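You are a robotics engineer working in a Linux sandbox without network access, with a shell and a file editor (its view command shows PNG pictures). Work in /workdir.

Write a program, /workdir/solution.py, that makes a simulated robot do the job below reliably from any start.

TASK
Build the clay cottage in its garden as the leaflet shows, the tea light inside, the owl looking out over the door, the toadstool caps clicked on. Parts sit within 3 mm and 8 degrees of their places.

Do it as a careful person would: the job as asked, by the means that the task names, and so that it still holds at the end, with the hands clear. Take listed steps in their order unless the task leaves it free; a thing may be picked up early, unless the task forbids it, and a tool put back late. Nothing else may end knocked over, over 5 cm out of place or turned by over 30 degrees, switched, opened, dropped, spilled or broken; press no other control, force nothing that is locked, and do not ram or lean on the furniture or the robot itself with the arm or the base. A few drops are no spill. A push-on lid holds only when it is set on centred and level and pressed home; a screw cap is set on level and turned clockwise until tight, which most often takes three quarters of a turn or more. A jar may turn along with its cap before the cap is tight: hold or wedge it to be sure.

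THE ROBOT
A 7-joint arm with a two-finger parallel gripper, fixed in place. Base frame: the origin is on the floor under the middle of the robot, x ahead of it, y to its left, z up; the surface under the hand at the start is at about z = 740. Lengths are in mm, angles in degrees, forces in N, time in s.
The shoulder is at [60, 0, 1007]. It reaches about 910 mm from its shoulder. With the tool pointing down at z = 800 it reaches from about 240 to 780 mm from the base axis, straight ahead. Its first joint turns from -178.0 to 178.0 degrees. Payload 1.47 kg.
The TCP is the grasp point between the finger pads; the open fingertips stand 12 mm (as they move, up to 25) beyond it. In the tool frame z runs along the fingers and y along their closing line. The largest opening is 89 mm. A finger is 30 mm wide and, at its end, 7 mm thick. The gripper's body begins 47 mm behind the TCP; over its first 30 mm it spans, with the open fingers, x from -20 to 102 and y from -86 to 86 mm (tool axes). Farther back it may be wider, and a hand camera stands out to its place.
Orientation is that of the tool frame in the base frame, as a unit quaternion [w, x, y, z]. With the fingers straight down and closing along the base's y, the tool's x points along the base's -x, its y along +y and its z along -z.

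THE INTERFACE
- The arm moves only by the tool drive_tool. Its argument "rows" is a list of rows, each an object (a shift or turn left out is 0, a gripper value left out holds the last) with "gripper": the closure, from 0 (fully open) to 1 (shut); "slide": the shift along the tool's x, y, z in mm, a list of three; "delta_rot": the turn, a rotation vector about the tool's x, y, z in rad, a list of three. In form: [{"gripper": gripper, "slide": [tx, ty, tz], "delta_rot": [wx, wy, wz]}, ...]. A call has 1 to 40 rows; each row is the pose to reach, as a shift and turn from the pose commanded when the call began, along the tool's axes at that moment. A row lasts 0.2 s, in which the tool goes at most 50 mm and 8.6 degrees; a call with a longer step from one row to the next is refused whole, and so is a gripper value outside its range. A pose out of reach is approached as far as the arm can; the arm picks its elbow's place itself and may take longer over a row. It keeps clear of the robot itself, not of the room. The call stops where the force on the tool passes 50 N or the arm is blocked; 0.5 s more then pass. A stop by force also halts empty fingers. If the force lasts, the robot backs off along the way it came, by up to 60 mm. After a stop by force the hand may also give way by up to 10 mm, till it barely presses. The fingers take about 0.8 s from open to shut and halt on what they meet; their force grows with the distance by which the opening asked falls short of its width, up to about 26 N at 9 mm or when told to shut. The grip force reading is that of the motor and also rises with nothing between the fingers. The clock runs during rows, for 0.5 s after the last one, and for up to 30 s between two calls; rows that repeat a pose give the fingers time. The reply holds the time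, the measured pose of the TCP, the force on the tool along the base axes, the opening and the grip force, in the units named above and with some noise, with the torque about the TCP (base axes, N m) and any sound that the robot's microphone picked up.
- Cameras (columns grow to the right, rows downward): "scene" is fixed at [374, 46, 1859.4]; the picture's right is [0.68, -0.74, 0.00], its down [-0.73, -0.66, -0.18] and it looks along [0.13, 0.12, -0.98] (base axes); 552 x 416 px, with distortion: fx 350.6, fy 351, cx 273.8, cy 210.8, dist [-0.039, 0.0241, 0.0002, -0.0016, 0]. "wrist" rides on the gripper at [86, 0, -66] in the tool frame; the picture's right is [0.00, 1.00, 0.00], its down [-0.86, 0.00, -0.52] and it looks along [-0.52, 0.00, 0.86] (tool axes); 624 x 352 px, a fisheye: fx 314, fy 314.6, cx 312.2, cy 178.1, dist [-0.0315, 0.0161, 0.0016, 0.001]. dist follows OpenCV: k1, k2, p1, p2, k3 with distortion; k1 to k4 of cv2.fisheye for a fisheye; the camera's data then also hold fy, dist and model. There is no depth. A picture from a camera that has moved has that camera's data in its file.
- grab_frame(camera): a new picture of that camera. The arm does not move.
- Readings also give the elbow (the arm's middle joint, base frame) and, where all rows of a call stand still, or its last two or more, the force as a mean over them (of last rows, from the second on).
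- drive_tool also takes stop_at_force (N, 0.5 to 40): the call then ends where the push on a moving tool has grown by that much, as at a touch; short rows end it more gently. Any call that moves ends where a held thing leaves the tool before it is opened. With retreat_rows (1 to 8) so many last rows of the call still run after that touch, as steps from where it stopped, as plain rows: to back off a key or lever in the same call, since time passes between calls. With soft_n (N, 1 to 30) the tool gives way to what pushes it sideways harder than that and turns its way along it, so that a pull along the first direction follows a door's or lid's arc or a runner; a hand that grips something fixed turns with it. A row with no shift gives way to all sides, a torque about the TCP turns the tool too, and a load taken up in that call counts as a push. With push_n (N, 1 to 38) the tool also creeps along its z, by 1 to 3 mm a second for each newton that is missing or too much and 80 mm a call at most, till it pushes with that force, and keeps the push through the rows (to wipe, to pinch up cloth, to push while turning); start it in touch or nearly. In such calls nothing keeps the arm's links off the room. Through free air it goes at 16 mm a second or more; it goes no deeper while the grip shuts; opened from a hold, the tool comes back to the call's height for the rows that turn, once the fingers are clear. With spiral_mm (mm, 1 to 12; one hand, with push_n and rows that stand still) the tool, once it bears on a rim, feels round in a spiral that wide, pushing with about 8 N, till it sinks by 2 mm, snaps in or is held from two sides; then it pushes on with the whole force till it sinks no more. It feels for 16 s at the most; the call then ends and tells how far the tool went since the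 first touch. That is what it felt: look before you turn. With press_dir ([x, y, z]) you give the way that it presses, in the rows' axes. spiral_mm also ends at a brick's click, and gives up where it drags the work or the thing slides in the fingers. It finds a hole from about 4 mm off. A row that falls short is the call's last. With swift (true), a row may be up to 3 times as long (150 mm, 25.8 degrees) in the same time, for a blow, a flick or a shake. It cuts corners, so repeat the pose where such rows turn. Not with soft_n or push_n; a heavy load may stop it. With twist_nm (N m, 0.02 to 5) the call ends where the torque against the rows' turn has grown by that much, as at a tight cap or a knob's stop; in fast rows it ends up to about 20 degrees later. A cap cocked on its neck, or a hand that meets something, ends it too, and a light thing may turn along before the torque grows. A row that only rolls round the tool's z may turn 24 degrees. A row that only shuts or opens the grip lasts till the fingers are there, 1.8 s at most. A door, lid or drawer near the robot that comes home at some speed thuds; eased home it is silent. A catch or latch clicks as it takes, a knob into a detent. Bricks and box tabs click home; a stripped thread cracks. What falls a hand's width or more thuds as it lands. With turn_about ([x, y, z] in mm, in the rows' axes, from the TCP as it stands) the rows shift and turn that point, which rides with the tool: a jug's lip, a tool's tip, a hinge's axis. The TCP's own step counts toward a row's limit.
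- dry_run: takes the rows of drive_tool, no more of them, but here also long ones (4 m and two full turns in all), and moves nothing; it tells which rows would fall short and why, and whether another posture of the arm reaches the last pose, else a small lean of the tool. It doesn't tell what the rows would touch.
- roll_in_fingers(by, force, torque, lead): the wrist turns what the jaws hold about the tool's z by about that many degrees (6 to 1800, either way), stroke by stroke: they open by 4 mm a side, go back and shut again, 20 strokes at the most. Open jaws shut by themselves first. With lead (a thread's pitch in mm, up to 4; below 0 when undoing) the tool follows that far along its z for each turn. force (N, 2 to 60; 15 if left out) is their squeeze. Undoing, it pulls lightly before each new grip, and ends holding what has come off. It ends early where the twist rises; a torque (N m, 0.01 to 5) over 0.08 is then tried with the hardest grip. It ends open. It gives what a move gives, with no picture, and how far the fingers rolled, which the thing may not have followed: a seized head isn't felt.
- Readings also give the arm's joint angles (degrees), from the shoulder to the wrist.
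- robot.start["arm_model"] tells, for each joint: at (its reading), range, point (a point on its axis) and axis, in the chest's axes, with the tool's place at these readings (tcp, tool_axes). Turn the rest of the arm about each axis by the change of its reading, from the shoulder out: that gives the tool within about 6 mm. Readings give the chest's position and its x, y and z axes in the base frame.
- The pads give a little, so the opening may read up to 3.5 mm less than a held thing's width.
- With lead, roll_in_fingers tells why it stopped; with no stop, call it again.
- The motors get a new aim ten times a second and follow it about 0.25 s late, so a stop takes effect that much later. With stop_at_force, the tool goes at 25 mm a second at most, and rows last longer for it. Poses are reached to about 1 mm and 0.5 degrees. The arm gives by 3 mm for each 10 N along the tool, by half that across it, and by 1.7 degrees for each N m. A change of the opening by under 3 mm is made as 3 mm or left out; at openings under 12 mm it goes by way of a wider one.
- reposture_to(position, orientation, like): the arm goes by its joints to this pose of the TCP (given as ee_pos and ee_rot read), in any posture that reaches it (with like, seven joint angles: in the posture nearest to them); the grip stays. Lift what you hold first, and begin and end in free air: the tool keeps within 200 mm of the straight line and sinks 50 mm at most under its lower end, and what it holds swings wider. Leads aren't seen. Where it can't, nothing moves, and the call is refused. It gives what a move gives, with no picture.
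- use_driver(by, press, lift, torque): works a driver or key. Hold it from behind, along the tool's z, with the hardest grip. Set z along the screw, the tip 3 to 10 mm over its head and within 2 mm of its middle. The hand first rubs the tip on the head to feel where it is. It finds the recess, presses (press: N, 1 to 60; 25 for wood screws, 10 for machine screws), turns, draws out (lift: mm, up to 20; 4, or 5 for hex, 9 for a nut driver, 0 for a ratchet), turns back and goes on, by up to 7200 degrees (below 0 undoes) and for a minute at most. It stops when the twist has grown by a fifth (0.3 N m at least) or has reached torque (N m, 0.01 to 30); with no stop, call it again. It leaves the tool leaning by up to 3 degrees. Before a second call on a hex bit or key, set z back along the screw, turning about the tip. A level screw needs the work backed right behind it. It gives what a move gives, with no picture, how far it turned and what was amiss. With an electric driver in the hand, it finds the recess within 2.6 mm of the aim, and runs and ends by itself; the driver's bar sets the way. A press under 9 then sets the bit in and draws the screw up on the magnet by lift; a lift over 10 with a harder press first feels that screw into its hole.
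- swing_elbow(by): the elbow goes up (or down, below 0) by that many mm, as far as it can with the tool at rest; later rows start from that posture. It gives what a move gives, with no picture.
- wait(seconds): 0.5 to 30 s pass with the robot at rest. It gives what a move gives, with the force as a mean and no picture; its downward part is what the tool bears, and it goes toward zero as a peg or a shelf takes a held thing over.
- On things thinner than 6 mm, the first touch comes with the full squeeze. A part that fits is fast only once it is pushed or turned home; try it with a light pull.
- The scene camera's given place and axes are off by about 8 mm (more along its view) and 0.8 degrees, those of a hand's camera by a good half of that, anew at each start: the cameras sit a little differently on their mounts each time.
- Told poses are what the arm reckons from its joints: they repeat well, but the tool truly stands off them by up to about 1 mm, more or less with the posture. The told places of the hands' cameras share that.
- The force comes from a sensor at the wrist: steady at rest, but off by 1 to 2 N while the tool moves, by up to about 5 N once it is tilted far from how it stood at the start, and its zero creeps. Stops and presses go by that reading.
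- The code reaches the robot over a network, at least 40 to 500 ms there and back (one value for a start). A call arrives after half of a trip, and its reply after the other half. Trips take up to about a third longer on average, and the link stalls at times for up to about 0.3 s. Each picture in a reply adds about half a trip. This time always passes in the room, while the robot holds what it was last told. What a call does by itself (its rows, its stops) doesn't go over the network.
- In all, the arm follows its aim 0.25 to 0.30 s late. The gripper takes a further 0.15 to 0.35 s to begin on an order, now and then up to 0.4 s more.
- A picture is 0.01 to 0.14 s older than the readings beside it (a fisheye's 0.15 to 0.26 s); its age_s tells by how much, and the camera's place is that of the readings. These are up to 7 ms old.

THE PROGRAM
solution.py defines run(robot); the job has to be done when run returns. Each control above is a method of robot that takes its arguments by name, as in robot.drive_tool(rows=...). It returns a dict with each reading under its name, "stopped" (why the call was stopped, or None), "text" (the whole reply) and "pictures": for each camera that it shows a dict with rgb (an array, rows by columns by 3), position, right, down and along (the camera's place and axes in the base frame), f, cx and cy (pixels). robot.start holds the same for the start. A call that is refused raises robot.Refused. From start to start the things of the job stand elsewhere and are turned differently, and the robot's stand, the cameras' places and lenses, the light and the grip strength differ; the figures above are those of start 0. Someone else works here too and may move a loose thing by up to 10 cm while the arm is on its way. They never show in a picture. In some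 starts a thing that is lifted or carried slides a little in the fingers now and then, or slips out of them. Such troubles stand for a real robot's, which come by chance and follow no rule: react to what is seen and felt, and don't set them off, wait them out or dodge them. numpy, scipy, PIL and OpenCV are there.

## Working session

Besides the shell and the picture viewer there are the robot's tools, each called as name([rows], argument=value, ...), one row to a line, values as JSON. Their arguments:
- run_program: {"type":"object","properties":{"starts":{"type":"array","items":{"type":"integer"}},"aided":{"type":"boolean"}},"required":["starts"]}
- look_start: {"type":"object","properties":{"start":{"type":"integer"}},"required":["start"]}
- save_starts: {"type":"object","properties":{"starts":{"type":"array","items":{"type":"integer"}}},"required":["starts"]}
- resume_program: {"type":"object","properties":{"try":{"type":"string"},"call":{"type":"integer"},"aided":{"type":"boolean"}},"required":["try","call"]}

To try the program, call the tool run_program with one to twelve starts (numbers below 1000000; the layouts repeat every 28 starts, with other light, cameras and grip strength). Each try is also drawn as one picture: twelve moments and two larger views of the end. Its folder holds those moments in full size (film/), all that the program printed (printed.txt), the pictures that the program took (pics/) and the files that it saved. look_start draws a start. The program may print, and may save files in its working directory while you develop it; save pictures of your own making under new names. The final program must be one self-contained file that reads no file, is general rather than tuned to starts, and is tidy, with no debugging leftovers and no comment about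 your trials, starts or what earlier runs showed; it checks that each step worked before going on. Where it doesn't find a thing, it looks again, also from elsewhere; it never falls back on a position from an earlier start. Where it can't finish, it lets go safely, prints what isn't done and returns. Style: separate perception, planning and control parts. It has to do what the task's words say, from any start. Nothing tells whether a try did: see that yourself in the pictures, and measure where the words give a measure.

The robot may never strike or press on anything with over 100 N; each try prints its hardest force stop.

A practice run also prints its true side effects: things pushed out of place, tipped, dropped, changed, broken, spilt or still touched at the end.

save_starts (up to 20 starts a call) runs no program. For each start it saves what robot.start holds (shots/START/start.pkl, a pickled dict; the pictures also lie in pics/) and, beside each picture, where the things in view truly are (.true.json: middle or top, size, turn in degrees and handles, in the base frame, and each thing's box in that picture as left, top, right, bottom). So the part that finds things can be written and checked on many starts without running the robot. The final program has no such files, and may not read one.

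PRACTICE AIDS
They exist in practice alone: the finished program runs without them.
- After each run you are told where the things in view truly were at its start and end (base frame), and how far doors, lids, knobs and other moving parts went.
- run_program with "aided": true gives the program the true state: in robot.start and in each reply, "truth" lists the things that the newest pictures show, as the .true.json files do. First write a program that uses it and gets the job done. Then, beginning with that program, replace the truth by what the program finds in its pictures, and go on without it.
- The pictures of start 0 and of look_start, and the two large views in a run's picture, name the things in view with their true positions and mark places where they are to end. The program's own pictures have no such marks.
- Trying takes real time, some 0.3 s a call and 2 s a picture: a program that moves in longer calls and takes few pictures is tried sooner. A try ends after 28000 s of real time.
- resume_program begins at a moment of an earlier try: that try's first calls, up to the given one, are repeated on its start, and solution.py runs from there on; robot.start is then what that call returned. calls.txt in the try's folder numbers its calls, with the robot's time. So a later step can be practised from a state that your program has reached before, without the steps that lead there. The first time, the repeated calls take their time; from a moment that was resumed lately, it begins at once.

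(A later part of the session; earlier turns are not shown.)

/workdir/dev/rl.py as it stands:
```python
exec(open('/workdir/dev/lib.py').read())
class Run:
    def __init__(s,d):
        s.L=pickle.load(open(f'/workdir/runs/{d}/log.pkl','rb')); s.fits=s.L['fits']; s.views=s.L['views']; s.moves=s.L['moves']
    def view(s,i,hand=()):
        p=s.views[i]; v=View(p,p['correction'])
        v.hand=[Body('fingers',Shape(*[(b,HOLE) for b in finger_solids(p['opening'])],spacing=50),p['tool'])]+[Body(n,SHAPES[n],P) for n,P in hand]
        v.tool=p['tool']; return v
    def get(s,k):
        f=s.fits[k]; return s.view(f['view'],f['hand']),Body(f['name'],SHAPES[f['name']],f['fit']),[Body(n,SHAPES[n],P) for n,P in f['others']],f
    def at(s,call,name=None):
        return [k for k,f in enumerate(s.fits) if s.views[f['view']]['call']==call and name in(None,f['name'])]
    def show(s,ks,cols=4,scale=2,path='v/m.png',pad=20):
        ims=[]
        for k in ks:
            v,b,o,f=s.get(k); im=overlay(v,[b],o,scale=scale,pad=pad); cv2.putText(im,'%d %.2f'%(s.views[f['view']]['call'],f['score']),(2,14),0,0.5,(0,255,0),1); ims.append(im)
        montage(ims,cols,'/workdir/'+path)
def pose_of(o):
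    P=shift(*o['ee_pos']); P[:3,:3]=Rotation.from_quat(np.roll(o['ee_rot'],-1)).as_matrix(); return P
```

run_program(starts=[165,166,167,168,169,170,171,172,173,174,175,176])

```text
start 165: the program ran to its end; ended at 930 s after 415 calls; force stops 0; side effects: none; picture: runs/050_start165/film.png
truly, at the start (base frame, mm): garden plate middle [352.0, 489.0, 780.0], turned 34.0 degrees; electric tea light middle [525.0, 128.0, 758.0], turned -3.0 degrees; cottage door middle [138.0, 542.0, 773.0], turned -45.0 degrees; doorway gable middle [250.0, 654.0, 802.0], turned -45.0 degrees; cottage side wall middle [175.0, 578.0, 782.0], turned -45.0 degrees; window gable middle [287.0, 691.0, 802.0], turned -45.0 degrees; cottage side wall middle [212.0, 615.0, 782.0], turned -45.0 degrees; cottage roof middle [615.0, 380.0, 783.0], turned -118.0 degrees; chimney middle [688.0, 231.0, 759.0], turned 14.0 degrees; chimney pot middle [205.0, 398.0, 748.0], turned -51.0 degrees; little owl middle [609.0, 100.0, 759.0], turned -96.0 degrees; large fir tier middle [83.0, 700.0, 750.0], turned -46.0 degrees; medium fir tier middle [19.0, 606.0, 750.0], turned -8.0 degrees; small fir tier middle [320.0, 738.0, 757.0], turned 152.0 degrees; picket fence middle [723.0, 167.0, 759.0], turned 144.0 degrees; picket fence middle [426.0, 338.0, 759.0], turned -86.0 degrees
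truly, at the end (base frame, mm): garden plate middle [352.0, 489.0, 780.0], turned 34.0 degrees; cottage door middle [328.0, 451.0, 771.0], turned -147.0 degrees; doorway gable middle [326.0, 453.0, 800.0], turned 33.0 degrees; cottage roof middle [304.0, 486.0, 841.0], turned 33.0 degrees; chimney middle [285.0, 517.0, 894.0], turned 124.0 degrees; chimney pot middle [285.0, 517.0, 913.0], turned -157.0 degrees; little owl middle [323.0, 457.0, 894.0], turned 33.0 degrees; large fir tier middle [390.0, 564.0, 780.0], turned -116.0 degrees; medium fir tier middle [389.0, 564.0, 800.0], turned -45.0 degrees; small fir tier middle [389.0, 564.0, 827.0], turned -133.0 degrees; picket fence middle [417.0, 443.0, 763.0], turned 33.0 degrees; picket fence middle [345.0, 396.0, 763.0], turned -147.0 degrees; toadstool cap middle [408.0, 500.0, 781.0], turned 42.0 degrees; toadstool cap middle [440.0, 531.0, 781.0], turned -101.0 degrees
The cottage and its garden are built.

start 166: the program ran to its end; ended at 1065 s after 430 calls; force stops 0; side effects: none; picture: runs/050_start166/film.png
truly, at the start (base frame, mm): garden plate middle [486.0, 188.0, 780.0], turned 42.0 degrees; electric tea light middle [510.0, -14.0, 758.0], turned 76.0 degrees; cottage door middle [325.0, 398.0, 773.0], turned -70.0 degrees; doorway gable middle [474.0, 452.0, 802.0], turned -70.0 degrees; cottage side wall middle [373.0, 415.0, 782.0], turned -70.0 degrees; window gable middle [522.0, 469.0, 802.0], turned -70.0 degrees; cottage side wall middle [422.0, 433.0, 782.0], turned -70.0 degrees; cottage roof middle [750.0, 68.0, 783.0], turned -111.0 degrees; chimney middle [546.0, 40.0, 759.0], turned -18.0 degrees; chimney pot middle [544.0, -78.0, 748.0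], turned 149.0 degrees; little owl middle [704.0, -240.0, 759.0], turned -61.0 degrees; large fir tier middle [198.0, 376.0, 750.0], turned -69.0 degrees; medium fir tier middle [287.0, 530.0, 750.0], turned 97.0 degrees; small fir tier middle [258.0, 262.0, 757.0], turned 93.0 degrees; picket fence middle [701.0, -157.0, 759.0], turned 2.0 degrees; picket fence middle [809.0, -13.0, 759.0], turned 48.0 degrees
truly, at the end (base frame, mm): garden plate middle [486.0, 188.0, 780.0], turned 42.0 degrees; cottage roof middle [439.0, 178.0, 841.0], turned -138.0 degrees; chimney middle [416.0, 205.0, 894.0], turned 41.0 degrees; chimney pot middle [416.0, 204.0, 913.0], turned 179.0 degrees; little owl middle [463.0, 152.0, 894.0], turned 42.0 degrees; large fir tier middle [513.0, 268.0, 780.0], turned -116.0 degrees; medium fir tier middle [513.0, 268.0, 800.0], turned 59.0 degrees; small fir tier middle [512.0, 267.0, 827.0], turned 85.0 degrees; picket fence middle [491.0, 95.0, 763.0], turned 42.0 degrees; picket fence middle [556.0, 151.0, 763.0], turned -138.0 degrees; toadstool cap middle [540.0, 207.0, 781.0], turned -145.0 degrees; toadstool cap middle [567.0, 242.0, 781.0], turned -126.0 degrees
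The cottage and its garden are built.

start 167: the program ran to its end; ended at 1218 s after 477 calls; force stops 0; side effects: none; picture: runs/050_start167/film.png
truly, at the start (base frame, mm): garden plate middle [536.0, 419.0, 780.0], turned -117.0 degrees; electric tea light middle [722.0, 325.0, 758.0], turned -75.0 degrees; cottage door middle [230.0, 444.0, 773.0], turned -31.0 degrees; doorway gable middle [312.0, 580.0, 802.0], turned -31.0 degrees; cottage side wall middle [257.0, 489.0, 782.0], turned -31.0 degrees; window gable middle [338.0, 625.0, 802.0], turned -31.0 degrees; cottage side wall middle [284.0, 533.0, 782.0], turned -31.0 degrees; cottage roof middle [793.0, 234.0, 783.0], turned -123.0 degrees; chimney middle [636.0, 25.0, 759.0], turned 18.0 degrees; chimney pot middle [666.0, -53.0, 748.0], turned 30.0 degrees; little owl middle [715.0, -102.0, 759.0], turned -179.0 degrees; large fir tier middle [65.0, 609.0, 750.0], turned -81.0 degrees; medium fir tier middle [330.0, 311.0, 750.0], turned -132.0 degrees; small fir tier middle [447.0, 622.0, 757.0], turned -59.0 degrees; picket fence middle [680.0, 143.0, 759.0], turned -26.0 degrees; picket fence middle [749.0, -27.0, 759.0], turned -47.0 degrees
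truly, at the end (base frame, mm): garden plate middle [536.0, 420.0, 780.0], turned -117.0 degrees; cottage door middle [539.0, 465.0, 771.0], turned -116.0 degrees; doorway gable middle [541.0, 464.0, 800.0], turned -117.0 degrees; window gable middle [612.0, 429.0, 800.0], turned 63.0 degrees; cottage side wall middle [559.0, 411.0, 780.0], turned 153.0 degrees; cottage roof middle [577.0, 446.0, 841.0], turned -117.0 degrees; chimney middle [609.0, 430.0, 894.0], turned 63.0 degrees; chimney pot middle [609.0, 430.0, 913.0], turned 62.0 degrees; little owl middle [545.0, 462.0, 894.0], turned -117.0 degrees; large fir tier middle [542.0, 336.0, 780.0], turned 74.0 degrees; medium fir tier middle [542.0, 337.0, 800.0], turned -158.0 degrees; small fir tier middle [542.0, 336.0, 827.0], turned -88.0 degrees; picket fence middle [496.0, 505.0, 763.0], turned 64.0 degrees; picket fence middle [458.0, 428.0, 763.0], turned 63.0 degrees; toadstool cap middle [493.0, 383.0, 781.0], turned -15.0 degrees; toadstool cap middle [481.0, 340.0, 782.0], turned -40.0 degrees
cap: the cap is not where it was
The cottage and its garden are built.

start 168: the program did not end by itself; ended at 75 s after 36 calls; force stops 0; side effects: none; picture: runs/050_start168/film.png
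truly, at the start (base frame, mm): garden plate middle [498.0, 326.0, 780.0], turned 26.0 degrees; electric tea light middle [602.0, 162.0, 758.0], turned -57.0 degrees; cottage door middle [246.0, 338.0, 773.0], turned -41.0 degrees; doorway gable middle [349.0, 458.0, 802.0], turned -41.0 degrees; cottage side wall middle [279.0, 377.0, 782.0], turned -41.0 degrees; window gable middle [383.0, 497.0, 802.0], turned -41.0 degrees; cottage side wall middle [313.0, 417.0, 782.0], turned -41.0 degrees; cottage roof middle [810.0, 111.0, 783.0], turned 22.0 degrees; chimney middle [547.0, -36.0, 759.0], turned 55.0 degrees; chimney pot middle [787.0, -15.0, 748.0], turned 135.0 degrees; little owl middle [646.0, 118.0, 759.0], turned 44.0 degrees; large fir tier middle [227.0, 505.0, 750.0], turned 134.0 degrees; medium fir tier middle [259.0, 627.0, 750.0], turned -105.0 degrees; small fir tier middle [404.0, 584.0, 757.0], turned 67.0 degrees; picket fence middle [655.0, -106.0, 759.0], turned -159.0 degrees; picket fence middle [514.0, 80.0, 759.0], turned 165.0 degrees
truly, at the end (base frame, mm): garden plate middle [498.0, 326.0, 780.0], turned 26.0 degrees; electric tea light middle [602.0, 162.0, 758.0], turned -57.0 degrees; cottage door middle [246.0, 338.0, 773.0], turned -41.0 degrees; doorway gable middle [349.0, 458.0, 802.0], turned -41.0 degrees; cottage side wall middle [279.0, 377.0, 782.0], turned -41.0 degrees; window gable middle [383.0, 497.0, 802.0], turned -41.0 degrees; cottage side wall middle [313.0, 417.0, 782.0], turned -41.0 degrees; cottage roof middle [810.0, 111.0, 783.0], turned 22.0 degrees; chimney middle [547.0, -36.0, 759.0], turned 55.0 degrees; chimney pot middle [787.0, -15.0, 748.0], turned 135.0 degrees; little owl middle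 [646.0, 118.0, 759.0], turned 44.0 degrees; large fir tier middle [227.0, 505.0, 750.0], turned 134.0 degrees; medium fir tier middle [259.0, 627.0, 750.0], turned -105.0 degrees; small fir tier middle [404.0, 584.0, 757.0], turned 67.0 degrees; picket fence middle [655.0, -106.0, 759.0], turned -159.0 degrees; picket fence middle [514.0, 80.0, 759.0], turned 165.0 degrees

start 169: the program ran to its end; ended at 969 s after 424 calls; force stops 0; side effects: none; picture: runs/050_start169/film.png
truly, at the start (base frame, mm): garden plate middle [410.0, 351.0, 780.0], turned -44.0 degrees; electric tea light middle [604.0, 355.0, 758.0], turned 139.0 degrees; cottage door middle [194.0, 536.0, 773.0], turned -63.0 degrees; doorway gable middle [335.0, 609.0, 802.0], turned -63.0 degrees; cottage side wall middle [240.0, 560.0, 782.0], turned -63.0 degrees; window gable middle [381.0, 633.0, 802.0], turned -63.0 degrees; cottage side wall middle [286.0, 584.0, 782.0], turned -63.0 degrees; cottage roof middle [674.0, 40.0, 783.0], turned -31.0 degrees; chimney middle [654.0, 276.0, 759.0], turned 113.0 degrees; chimney pot middle [251.0, 283.0, 748.0], turned -88.0 degrees; little owl middle [658.0, 201.0, 759.0], turned 3.0 degrees; large fir tier middle [49.0, 585.0, 750.0], turned -61.0 degrees; medium fir tier middle [206.0, 350.0, 750.0], turned -139.0 degrees; small fir tier middle [85.0, 489.0, 757.0], turned -33.0 degrees; picket fence middle [565.0, 74.0, 759.0], turned -140.0 degrees; picket fence middle [643.0, -87.0, 759.0], turned -71.0 degrees
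truly, at the end (base frame, mm): garden plate middle [410.0, 350.0, 780.0], turned -44.0 degrees; cottage door middle [367.0, 366.0, 771.0], turned -44.0 degrees; doorway gable middle [369.0, 368.0, 800.0], turned -44.0 degrees; cottage roof middle [397.0, 398.0, 841.0], turned -44.0 degrees; chimney middle [422.0, 424.0, 894.0], turned 136.0 degrees; chimney pot middle [422.0, 425.0, 913.0], turned -89.0 degrees; little owl middle [372.0, 373.0, 894.0], turned -44.0 degrees; large fir tier middle [491.0, 331.0, 780.0], turned 152.0 degrees; medium fir tier middle [492.0, 331.0, 800.0], turned 178.0 degrees; small fir tier middle [491.0, 331.0, 827.0], turned -98.0 degrees; picket fence middle [379.0, 277.0, 763.0], turned 136.0 degrees; picket fence middle [317.0, 337.0, 763.0], turned 136.0 degrees; toadstool cap middle [432.0, 299.0, 781.0], turned 25.0 degrees; toadstool cap middle [470.0, 274.0, 781.0], turned 112.0 degrees
The cottage and its garden are built.

start 170: the program ran to its end; ended at 1145 s after 485 calls; force stops 0; side effects: none; picture: runs/050_start170/film.png
truly, at the start (base frame, mm): garden plate middle [410.0, 308.0, 780.0], turned -55.0 degrees; electric tea light middle [553.0, 146.0, 758.0], turned 102.0 degrees; cottage door middle [230.0, 406.0, 773.0], turned -32.0 degrees; doorway gable middle [313.0, 541.0, 802.0], turned -32.0 degrees; cottage side wall middle [257.0, 450.0, 782.0], turned -32.0 degrees; window gable middle [341.0, 585.0, 802.0], turned -32.0 degrees; cottage side wall middle [285.0, 494.0, 782.0], turned -32.0 degrees; cottage roof middle [671.0, 340.0, 783.0], turned -46.0 degrees; chimney middle [488.0, 127.0, 759.0], turned -156.0 degrees; chimney pot middle [747.0, 238.0, 748.0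], turned -104.0 degrees; little owl middle [546.0, 8.0, 759.0], turned -160.0 degrees; large fir tier middle [464.0, 599.0, 750.0], turned 34.0 degrees; medium fir tier middle [148.0, 539.0, 750.0], turned -172.0 degrees; small fir tier middle [513.0, 513.0, 757.0], turned -102.0 degrees; picket fence middle [653.0, 129.0, 759.0], turned 9.0 degrees; picket fence middle [545.0, 73.0, 759.0], turned 135.0 degrees
truly, at the end (base frame, mm): garden plate middle [410.0, 308.0, 780.0], turned -55.0 degrees; cottage side wall middle [430.0, 324.0, 780.0], turned -145.0 degrees; cottage roof middle [407.0, 357.0, 841.0], turned -55.0 degrees; chimney middle [437.0, 378.0, 894.0], turned -145.0 degrees; chimney pot middle [436.0, 378.0, 913.0], turned -76.0 degrees; little owl middle [378.0, 337.0, 894.0], turned -55.0 degrees; large fir tier middle [486.0, 273.0, 780.0], turned 170.0 degrees; medium fir tier middle [486.0, 273.0, 800.0], turned 143.0 degrees; small fir tier middle [486.0, 273.0, 827.0], turned 173.0 degrees; picket fence middle [317.0, 314.0, 763.0], turned 125.0 degrees; picket fence middle [366.0, 243.0, 763.0], turned 125.0 degrees; toadstool cap middle [422.0, 253.0, 781.0], turned -115.0 degrees; toadstool cap middle [453.0, 221.0, 781.0], turned 58.0 degrees; slab holder middle [288.0, 490.0, 747.0], turned -29.0 degrees
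window gable: the arm was stopped (stopped in row 4: the held thing left the tool; the commanded pose is now the measured one)
The cottage and its garden are built.

start 171: the program ran to its end; ended at 1088 s after 422 calls; force stops 0; side effects: none; picture: runs/050_start171/film.png
truly, at the start (base frame, mm): garden plate middle [546.0, 345.0, 780.0], turned -162.0 degrees; electric tea light middle [587.0, 65.0, 758.0], turned 13.0 degrees; cottage door middle [264.0, 397.0, 773.0], turned -49.0 degrees; doorway gable middle [383.0, 502.0, 802.0], turned -49.0 degrees; cottage side wall middle [303.0, 432.0, 782.0], turned -49.0 degrees; window gable middle [422.0, 537.0, 802.0], turned -49.0 degrees; cottage side wall middle [342.0, 466.0, 782.0], turned -49.0 degrees; cottage roof middle [793.0, 206.0, 783.0], turned -130.0 degrees; chimney middle [629.0, 8.0, 759.0], turned -147.0 degrees; chimney pot middle [708.0, 128.0, 748.0], turned -4.0 degrees; little owl middle [661.0, 74.0, 759.0], turned -27.0 degrees; large fir tier middle [179.0, 392.0, 750.0], turned 133.0 degrees; medium fir tier middle [206.0, 568.0, 750.0], turned 13.0 degrees; small fir tier middle [314.0, 593.0, 757.0], turned -156.0 degrees; picket fence middle [497.0, 44.0, 759.0], turned -151.0 degrees; picket fence middle [628.0, -76.0, 759.0], turned 19.0 degrees
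truly, at the end (base frame, mm): garden plate middle [546.0, 345.0, 780.0], turned -162.0 degrees; doorway gable middle [581.0, 374.0, 800.0], turned -162.0 degrees; window gable middle [606.0, 299.0, 800.0], turned 18.0 degrees; cottage side wall middle [556.0, 323.0, 780.0], turned -71.0 degrees; cottage roof middle [593.0, 337.0, 841.0], turned 18.0 degrees; chimney middle [605.0, 303.0, 894.0], turned -161.0 degrees; chimney pot middle [604.0, 304.0, 913.0], turned 14.0 degrees; little owl middle [582.0, 372.0, 894.0], turned -160.0 degrees; large fir tier middle [491.0, 283.0, 780.0], turned -124.0 degrees; medium fir tier middle [491.0, 283.0, 800.0], turned 15.0 degrees; small fir tier middle [491.0, 283.0, 827.0], turned 108.0 degrees; picket fence middle [496.0, 407.0, 763.0], turned 18.0 degrees; picket fence middle [577.0, 434.0, 763.0], turned -162.0 degrees; toadstool cap middle [490.0, 350.0, 781.0], turned -74.0 degrees; toadstool cap middle [451.0, 328.0, 781.0], turned -94.0 degrees; slab holder middle [342.0, 466.0, 747.0], turned -49.0 degrees
The cottage and its garden are built.

start 172: the program ran to its end; ended at 1489 s after 635 calls; force stops 0; side effects: none; picture: runs/050_start172/film.png
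truly, at the start (base frame, mm): garden plate middle [592.0, 328.0, 780.0], turned 48.0 degrees; electric tea light middle [635.0, -4.0, 758.0], turned 66.0 degrees; cottage door middle [299.0, 301.0, 773.0], turned -45.0 degrees; doorway gable middle [411.0, 414.0, 802.0], turned -45.0 degrees; cottage side wall middle [336.0, 338.0, 782.0], turned -45.0 degrees; window gable middle [448.0, 451.0, 802.0], turned -45.0 degrees; cottage side wall middle [372.0, 375.0, 782.0], turned -45.0 degrees; cottage roof middle [761.0, 146.0, 783.0], turned -48.0 degrees; chimney middle [825.0, 218.0, 759.0], turned -106.0 degrees; chimney pot middle [680.0, 198.0, 748.0], turned 169.0 degrees; little owl middle [726.0, 270.0, 759.0], turned -68.0 degrees; large fir tier middle [401.0, 208.0, 750.0], turned 13.0 degrees; medium fir tier middle [380.0, 534.0, 750.0], turned -168.0 degrees; small fir tier middle [191.0, 428.0, 757.0], turned 13.0 degrees; picket fence middle [493.0, 175.0, 759.0], turned 7.0 degrees; picket fence middle [879.0, 157.0, 759.0], turned 140.0 degrees
truly, at the end (base frame, mm): garden plate middle [592.0, 329.0, 780.0], turned 48.0 degrees; cottage roof middle [546.0, 315.0, 841.0], turned -132.0 degrees; chimney middle [520.0, 339.0, 894.0], turned -42.0 degrees; chimney pot middle [520.0, 339.0, 913.0], turned -177.0 degrees; little owl middle [574.0, 291.0, 894.0], turned 47.0 degrees; large fir tier middle [610.0, 410.0, 780.0], turned 63.0 degrees; medium fir tier middle [610.0, 411.0, 800.0], turned 162.0 degrees; small fir tier middle [610.0, 410.0, 827.0], turned -19.0 degrees; picket fence middle [609.0, 237.0, 763.0], turned 48.0 degrees; picket fence middle [667.0, 300.0, 763.0], turned -132.0 degrees; toadstool cap middle [644.0,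 353.0, 781.0], turned 4.0 degrees; toadstool cap middle [667.0, 391.0, 781.0], turned -120.0 degrees; slab holder middle [373.0, 375.0, 747.0], turned -45.0 degrees
tea light: the tea light is not where it was
side wall: it does not go in
The cottage and its garden are built.

start 173: the program ran to its end; ended at 1071 s after 460 calls; force stops 0; side effects: none; picture: runs/050_start173/film.png
truly, at the start (base frame, mm): garden plate middle [451.0, 350.0, 780.0], turned -42.0 degrees; electric tea light middle [340.0, 254.0, 758.0], turned -22.0 degrees; cottage door middle [272.0, 437.0, 773.0], turned -42.0 degrees; doorway gable middle [377.0, 555.0, 802.0], turned -42.0 degrees; cottage side wall middle [307.0, 476.0, 782.0], turned -42.0 degrees; window gable middle [412.0, 594.0, 802.0], turned -42.0 degrees; cottage side wall middle [341.0, 515.0, 782.0], turned -42.0 degrees; cottage roof middle [695.0, 284.0, 783.0], turned -153.0 degrees; chimney middle [707.0, 47.0, 759.0], turned -37.0 degrees; chimney pot middle [544.0, 193.0, 748.0], turned -71.0 degrees; little owl middle [755.0, 183.0, 759.0], turned -116.0 degrees; large fir tier middle [127.0, 560.0, 750.0], turned 98.0 degrees; medium fir tier middle [205.0, 516.0, 750.0], turned -55.0 degrees; small fir tier middle [530.0, 514.0, 757.0], turned -72.0 degrees; picket fence middle [625.0, 199.0, 759.0], turned -63.0 degrees; picket fence middle [896.0, 197.0, 759.0], turned -163.0 degrees
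truly, at the end (base frame, mm): garden plate middle [451.0, 350.0, 780.0], turned -42.0 degrees; cottage door middle [409.0, 364.0, 771.0], turned 138.0 degrees; doorway gable middle [410.0, 366.0, 800.0], turned -42.0 degrees; cottage roof middle [437.0, 396.0, 841.0], turned -42.0 degrees; chimney middle [461.0, 423.0, 894.0], turned 48.0 degrees; chimney pot middle [462.0, 423.0, 913.0], turned -49.0 degrees; little owl middle [414.0, 370.0, 894.0], turned -42.0 degrees; large fir tier middle [533.0, 333.0, 780.0], turned -48.0 degrees; medium fir tier middle [534.0, 334.0, 800.0], turned -99.0 degrees; small fir tier middle [533.0, 334.0, 827.0], turned -63.0 degrees; picket fence middle [359.0, 334.0, 763.0], turned 138.0 degrees; picket fence middle [423.0, 277.0, 763.0], turned -42.0 degrees; toadstool cap middle [514.0, 275.0, 781.0], turned -117.0 degrees; toadstool cap middle [475.0, 299.0, 781.0], turned 60.0 degrees
The cottage and its garden are built.

start 174: the program ran to its end; ended at 967 s after 423 calls; force stops 0; side effects: none; picture: runs/050_start174/film.png
truly, at the start (base frame, mm): garden plate middle [468.0, 374.0, 780.0], turned -50.0 degrees; electric tea light middle [638.0, 125.0, 758.0], turned 119.0 degrees; cottage door middle [227.0, 414.0, 773.0], turned -36.0 degrees; doorway gable middle [321.0, 541.0, 802.0], turned -36.0 degrees; cottage side wall middle [258.0, 456.0, 782.0], turned -36.0 degrees; window gable middle [351.0, 583.0, 802.0], turned -36.0 degrees; cottage side wall middle [288.0, 498.0, 782.0], turned -36.0 degrees; cottage roof middle [761.0, 307.0, 783.0], turned -59.0 degrees; chimney middle [430.0, 198.0, 759.0], turned -46.0 degrees; chimney pot middle [864.0, 192.0, 748.0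], turned 14.0 degrees; little owl middle [794.0, 37.0, 759.0], turned -42.0 degrees; large fir tier middle [319.0, 774.0, 750.0], turned -61.0 degrees; medium fir tier middle [245.0, 660.0, 750.0], turned 81.0 degrees; small fir tier middle [139.0, 526.0, 757.0], turned -125.0 degrees; picket fence middle [580.0, 205.0, 759.0], turned -51.0 degrees; picket fence middle [627.0, 22.0, 759.0], turned 91.0 degrees
truly, at the end (base frame, mm): garden plate middle [468.0, 374.0, 780.0], turned -50.0 degrees; cottage door middle [427.0, 395.0, 771.0], turned -50.0 degrees; doorway gable middle [429.0, 396.0, 800.0], turned -50.0 degrees; window gable middle [490.0, 447.0, 800.0], turned 130.0 degrees; cottage side wall middle [486.0, 391.0, 780.0], turned -140.0 degrees; cottage roof middle [460.0, 422.0, 841.0], turned -50.0 degrees; chimney middle [488.0, 445.0, 894.0], turned -50.0 degrees; chimney pot middle [488.0, 445.0, 913.0], turned 33.0 degrees; little owl middle [433.0, 398.0, 894.0], turned -50.0 degrees; large fir tier middle [547.0, 346.0, 780.0], turned -22.0 degrees; medium fir tier middle [546.0, 346.0, 800.0], turned 43.0 degrees; small fir tier middle [546.0, 346.0, 827.0], turned 178.0 degrees; picket fence middle [429.0, 305.0, 763.0], turned -50.0 degrees; picket fence middle [374.0, 372.0, 763.0], turned -50.0 degrees; toadstool cap middle [484.0, 320.0, 781.0], turned 82.0 degrees; toadstool cap middle [518.0, 291.0, 781.0], turned -52.0 degrees
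The cottage and its garden are built.

start 175: the program ran to its end; ended at 1106 s after 450 calls; force stops 0; side effects: none; picture: runs/050_start175/film.png
truly, at the start (base frame, mm): garden plate middle [478.0, 277.0, 780.0], turned -153.0 degrees; electric tea light middle [397.0, 61.0, 758.0], turned -124.0 degrees; cottage door middle [199.0, 263.0, 773.0], turned -38.0 degrees; doorway gable middle [295.0, 388.0, 802.0], turned -38.0 degrees; cottage side wall middle [230.0, 304.0, 782.0], turned -38.0 degrees; window gable middle [327.0, 430.0, 802.0], turned -38.0 degrees; cottage side wall middle [262.0, 345.0, 782.0], turned -38.0 degrees; cottage roof middle [714.0, 171.0, 783.0], turned -65.0 degrees; chimney middle [782.0, -99.0, 759.0], turned -14.0 degrees; chimney pot middle [333.0, 95.0, 748.0], turned 43.0 degrees; little owl middle [654.0, -139.0, 759.0], turned 100.0 degrees; large fir tier middle [94.0, 452.0, 750.0], turned -165.0 degrees; medium fir tier middle [334.0, 674.0, 750.0], turned 83.0 degrees; small fir tier middle [425.0, 547.0, 757.0], turned 76.0 degrees; picket fence middle [514.0, -23.0, 759.0], turned -52.0 degrees; picket fence middle [583.0, 50.0, 759.0], turned 71.0 degrees
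truly, at the end (base frame, mm): garden plate middle [478.0, 277.0, 780.0], turned -153.0 degrees; cottage door middle [507.0, 313.0, 771.0], turned -153.0 degrees; doorway gable middle [509.0, 310.0, 800.0], turned -153.0 degrees; cottage roof middle [526.0, 276.0, 841.0], turned 27.0 degrees; chimney middle [543.0, 244.0, 894.0], turned 27.0 degrees; chimney pot middle [543.0, 243.0, 913.0], turned 50.0 degrees; little owl middle [510.0, 308.0, 894.0], turned -152.0 degrees; large fir tier middle [433.0, 208.0, 780.0], turned -77.0 degrees; medium fir tier middle [434.0, 207.0, 800.0], turned 3.0 degrees; small fir tier middle [433.0, 208.0, 827.0], turned 71.0 degrees; picket fence middle [420.0, 331.0, 763.0], turned 27.0 degrees; picket fence middle [496.0, 370.0, 763.0], turned -153.0 degrees; toadstool cap middle [422.0, 273.0, 781.0], turned 180.0 degrees; toadstool cap middle [386.0, 246.0, 781.0], turned 77.0 degrees; slab holder middle [262.0, 345.0, 747.0], turned -37.0 degrees
owl: the owl is not where it was
The cottage and its garden are built.

start 176: the program ran to its end; ended at 1049 s after 457 calls; force stops 0; side effects: none; picture: runs/050_start176/film.png
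truly, at the start (base frame, mm): garden plate middle [491.0, 506.0, 780.0], turned 114.0 degrees; electric tea light middle [405.0, 349.0, 758.0], turned 11.0 degrees; cottage door middle [137.0, 483.0, 773.0], turned -46.0 degrees; doorway gable middle [251.0, 594.0, 802.0], turned -46.0 degrees; cottage side wall middle [175.0, 520.0, 782.0], turned -46.0 degrees; window gable middle [288.0, 630.0, 802.0], turned -46.0 degrees; cottage side wall middle [212.0, 556.0, 782.0], turned -46.0 degrees; cottage roof middle [621.0, 257.0, 783.0], turned -18.0 degrees; chimney middle [731.0, 66.0, 759.0], turned 38.0 degrees; little owl middle [368.0, 294.0, 759.0], turned -19.0 degrees; large fir tier middle [330.0, 716.0, 750.0], turned 179.0 degrees; medium fir tier middle [62.0, 645.0, 750.0], turned 49.0 degrees; small fir tier middle [314.0, 430.0, 757.0], turned -62.0 degrees; picket fence middle [746.0, 322.0, 759.0], turned -46.0 degrees; picket fence middle [478.0, 204.0, 759.0], turned -51.0 degrees; toadstool cap middle [424.0, 273.0, 749.0], turned -102.0 degrees
truly, at the end (base frame, mm): garden plate middle [491.0, 506.0, 780.0], turned 114.0 degrees; window gable middle [450.0, 441.0, 800.0], turned -66.0 degrees; cottage roof middle [486.0, 457.0, 841.0], turned -66.0 degrees; chimney middle [453.0, 443.0, 894.0], turned 114.0 degrees; chimney pot middle [454.0, 442.0, 913.0], turned -56.0 degrees; little owl middle [520.0, 472.0, 894.0], turned 114.0 degrees; large fir tier middle [423.0, 555.0, 780.0], turned -116.0 degrees; medium fir tier middle [423.0, 555.0, 800.0], turned 13.0 degrees; small fir tier middle [423.0, 555.0, 827.0], turned -78.0 degrees; picket fence middle [547.0, 561.0, 763.0], turned -66.0 degrees; picket fence middle [582.0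, 483.0, 763.0], turned -66.0 degrees; toadstool cap middle [464.0, 599.0, 781.0], turned -44.0 degrees; toadstool cap middle [489.0, 562.0, 781.0], turned -137.0 degrees
owl: the owl is not where it was
The cottage and its garden are built.
```

```bash
cd /workdir; ls -la runs/050_start168 runs/050_start168/* | head -60; cat runs/050_start168/printed.txt; cat runs/050_start168/notes.txt; tail -5 runs/050_start168/calls.txt; free -m; df -h /workdir /tmp; dmesg 2>/dev/null | tail
```

```text
-rw-r--r-- 1 agent agent     744 Jan  1  1970 runs/050_start168/calls.txt
-rw-r--r-- 1 agent agent 1469930 Jan  1  1970 runs/050_start168/film.png
-rw-r--r-- 1 agent agent     550 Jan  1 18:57 runs/050_start168/notes.txt
-rw-r--r-- 1 agent agent       0 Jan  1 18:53 runs/050_start168/printed.txt
-rw-r--r-- 1 agent agent   99107 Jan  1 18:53 runs/050_start168/solution.py

runs/050_start168:
total 1560
drwxr-xr-x   4 agent agent    4096 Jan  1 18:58 .
drwxr-xr-x 115 agent agent    4096 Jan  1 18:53 ..
-rw-r--r--   1 agent agent     744 Jan  1  1970 calls.txt
drwxr-xr-x   2 agent agent    4096 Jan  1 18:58 film
-rw-r--r--   1 agent agent 1469930 Jan  1  1970 film.png
-rw-r--r--   1 agent agent     550 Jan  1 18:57 notes.txt
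drwxr-xr-x   2 agent agent    4096 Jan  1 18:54 pics
-rw-r--r--   1 agent agent       0 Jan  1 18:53 printed.txt
-rw-r--r--   1 agent agent   99107 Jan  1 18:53 solution.py

runs/050_start168/film:
total 2772
drwxr-xr-x 2 agent agent   4096 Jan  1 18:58 .
drwxr-xr-x 4 agent agent   4096 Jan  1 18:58 ..
-rw-r--r-- 1 agent agent 253888 Jan  1  1970 00_0s.png
-rw-r--r-- 1 agent agent 238468 Jan  1  1970 01_7s.png
-rw-r--r-- 1 agent agent 224773 Jan  1  1970 02_14s.png
-rw-r--r-- 1 agent agent 234381 Jan  1  1970 03_20s.png
-rw-r--r-- 1 agent agent 234223 Jan  1  1970 04_27s.png
-rw-r--r-- 1 agent agent 233675 Jan  1  1970 05_34s.png
-rw-r--r-- 1 agent agent 217539 Jan  1  1970 06_51s.png
-rw-r--r-- 1 agent agent 229113 Jan  1  1970 07_58s.png
-rw-r--r-- 1 agent agent 226656 Jan  1  1970 08_64s.png
-rw-r--r-- 1 agent agent 231703 Jan  1  1970 09_69s.png
-rw-r--r-- 1 agent agent 229118 Jan  1  1970 10_74s.png
-rw-r--r-- 1 agent agent 252879 Jan  1  1970 11_75s.png

runs/050_start168/pics:
total 6112
drwxr-xr-x 2 agent agent   4096 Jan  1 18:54 .
drwxr-xr-x 4 agent agent   4096 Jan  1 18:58 ..
-rw-r--r-- 1 agent agent    274 Jan  1  1970 000_scene.json
-rw-r--r-- 1 agent agent 358732 Jan  1  1970 000_scene.png
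-rw-r--r-- 1 agent agent    268 Jan  1  1970 000_wrist.json
-rw-r--r-- 1 agent agent 373475 Jan  1  1970 000_wrist.png
-rw-r--r-- 1 agent agent    262 Jan  1  1970 004_wrist.json
-rw-r--r-- 1 agent agent 351947 Jan  1  1970 004_wrist.png
-rw-r--r-- 1 agent agent    273 Jan  1  1970 006_wrist.json
-rw-r--r-- 1 agent agent 363044 Jan  1  1970 006_wrist.png
-rw-r--r-- 1 agent agent    272 Jan  1  1970 009_wrist.json
-rw-r--r-- 1 agent agent 353567 Jan  1  1970 009_wrist.png
-rw-r--r-- 1 agent agent    263 Jan  1  1970 011_wrist.json
-rw-r--r-- 1 agent agent 368969 Jan  1  1970 011_wrist.png
-rw-r--r-- 1 agent agent    272 Jan  1  1970 014_wrist.json
-rw-r--r-- 1 agent agent 361625 Jan  1  1970 014_wrist.png
-rw-r--r-- 1 agent agent    272 Jan  1  1970 016_wrist.json
-rw-r--r-- 1 agent agent 364441 Jan  1  1970 016_wrist.png
-rw-r--r-- 1 agent agent    269 Jan  1  1970 019_wrist.json
-rw-r--r-- 1 agent agent 363859 Jan  1  1970 019_wrist.png
-rw-r--r-- 1 agent agent    262 Jan  1  1970 021_wrist.json
-rw-r--r-- 1 agent agent 372286 Jan  1  1970 021_wrist.png
-rw-r--r-- 1 agent agent    272 Jan  1  1970 024_wrist.json
[21] plate [0.7]
[36] calibration [ 0.4  -0.48  9.05 -0.4   0.21 -0.29] [497.97 326.03 740.  ] 25.69538840767846
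[36] rack [0.73, 0.06, 0.06]
[36] roof [0.88] [810.09 111.3 ]
[36] large tier [0.84, 0.4, 0.34, 0.31, 0.27, 0.23] [227.21 505.02]
[36] medium tier [0.85, 0.34, 0.33, 0.33, 0.32, 0.23] [259.1  626.41]
[36] small tier [0.84, 0.44, 0.42, 0.4, 0.38, 0.11] [403.92 584.28]
[36] tea light [0.74, 0.26, 0.24, 0.24, 0.23, 0.06] [601.54 162.44]
[36] fence [0.65, 0.65, 0.38, 0.18, 0.1, 0.08] [513.93  79.49]
[36] cap [0.76, 0.75] [696.25 222.72]
32 69.3 s drive_tool
33 69.4 s grab_frame
34 70.8 s drive_tool
35 74.4 s drive_tool
36 74.5 s grab_frame
               total        used        free      shared  buff/cache   available
Mem:            3984         274        3785          13          98        3710
Swap:              0           0           0
Filesystem      Size  Used Avail Use% Mounted on
/dev/vda        252G  8.3G   73G  11% /
/dev/vda        252G  8.3G   73G  11% /
```

```bash
cd /workdir && python3 dev/sm.py 050_start16[5679] 050_start17 2>&1 | cut -c1-260
```

```text
050_start165 probes 1,1,1,1,1,1,1,1,1,1,1,1,1,1,1,1,1 H [-0.22 -1.02 -0.33] S -0.3 24 p26 p26  cpu 85 s
050_start166 probes 1,1,2,1,1,1,1,1,1,1,1,1,1,1,1,1,1 H [-0.13 1.02 -0.29] S -0.1 24 p26 p26  cpu 83 s
     [41] : CLOSER fence 0.69
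     [103] doorway ga: gauge 6.1 APPLIED
050_start167 probes 2,1,1,1,2,1,1,1,1,1,1,1,1,1,0,1,1,2 plate[0.48] H [-0.46 0.06 0.44] S 0.1 24 p26 p26  cpu 90 s
     [42] : CLOSER fence 0.7
     [47] : CLOSER fence 0.58
     [67] tea light : gauge 3.3 APPLIED
     [375] cap 4.1 w : TROUBLE the cap is not where it was
     [468] fence 1.4 : gauge 3.4 APPLIED
050_start169 probes 1,1,1,1,1,1,1,1,1,1,1,1,1,1,1,1,1 H [ 0.4 -0.74 -2.77] S -0.7 24 p26 p26  cpu 86 s
050_start170 probes 1,1,1,0,1,1,1,1,1,1,1,2,1,1,1,1,2,1 H [-6.2 -6.73 -8.54] S -6.7 24 H [-0.62 1.23 -1.4 ] S -0.6 24 p26 p26 cpu 104 s
     [109] window gab: TROUBLE the arm was stopped (stopped in row 4: the held thing left the tool; the commanded pose is now the mea
     [324] large tier: gauge 3.8 APPLIED
     [453] fence 4.2 : gauge 4.1 APPLIED
050_start171 probes 1,1,1,1,1,1,1,1,1,1,1,1,1,1,1,1,1 H [ 1.4 -0.35 0.46] S 0.5 24 p26 p26  cpu 85 s
050_start172 probes 0,1,1,1,2,28,7,1,1,1,3,1,1,1,1,1,1,1,1 g0.6 g0.0 g0.0 H [-0.7 -0.01 -0.61] S -0.6 24 g1.8 p26 p26 cpu 114 s
     [41] : CLOSER fence 0.66
     [51] tea light : TROUBLE the tea light is not where it was
     [258] side wall : TROUBLE it does not go in
     [268] side wall : gauge 4.6 APPLIED
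050_start173 probes 1,1,1,1,1,1,1,1,1,1,1,1,1,1,1,13,1 H [ 0.22 -0.48 0.55] S 0.2 24 p26 p26  cpu 87 s
     [395] fence 6.6 : gauge 2.4 APPLIED
050_start174 probes 1,1,1,1,1,1,1,1,1,1,1,1,1,1,1,1,1 H [ 0.97 -0.06 0.84] S 0.8 24 p26 p26  cpu 86 s
050_start175 probes 1,2,1,1,1,1,1,0,1,1,1,1,1,1,1,1,1,1 H [ 0.86 -0.03 0.87] S 0.9 24 p26 p14 cpu 100 s
     [78] door 1.2 w: gauge 3.8 APPLIED
     [199] owl 1.3 w : TROUBLE the owl is not where it was
050_start176 probes 1,1,1,1,1,1,1,0,1,1,1,1,1,1,1,1,1,1 H [0.25 0.51 0.11] S 0.3 24 p26 p14 cpu 108 s
     [196] owl 1.4 w : TROUBLE the owl is not where it was
```

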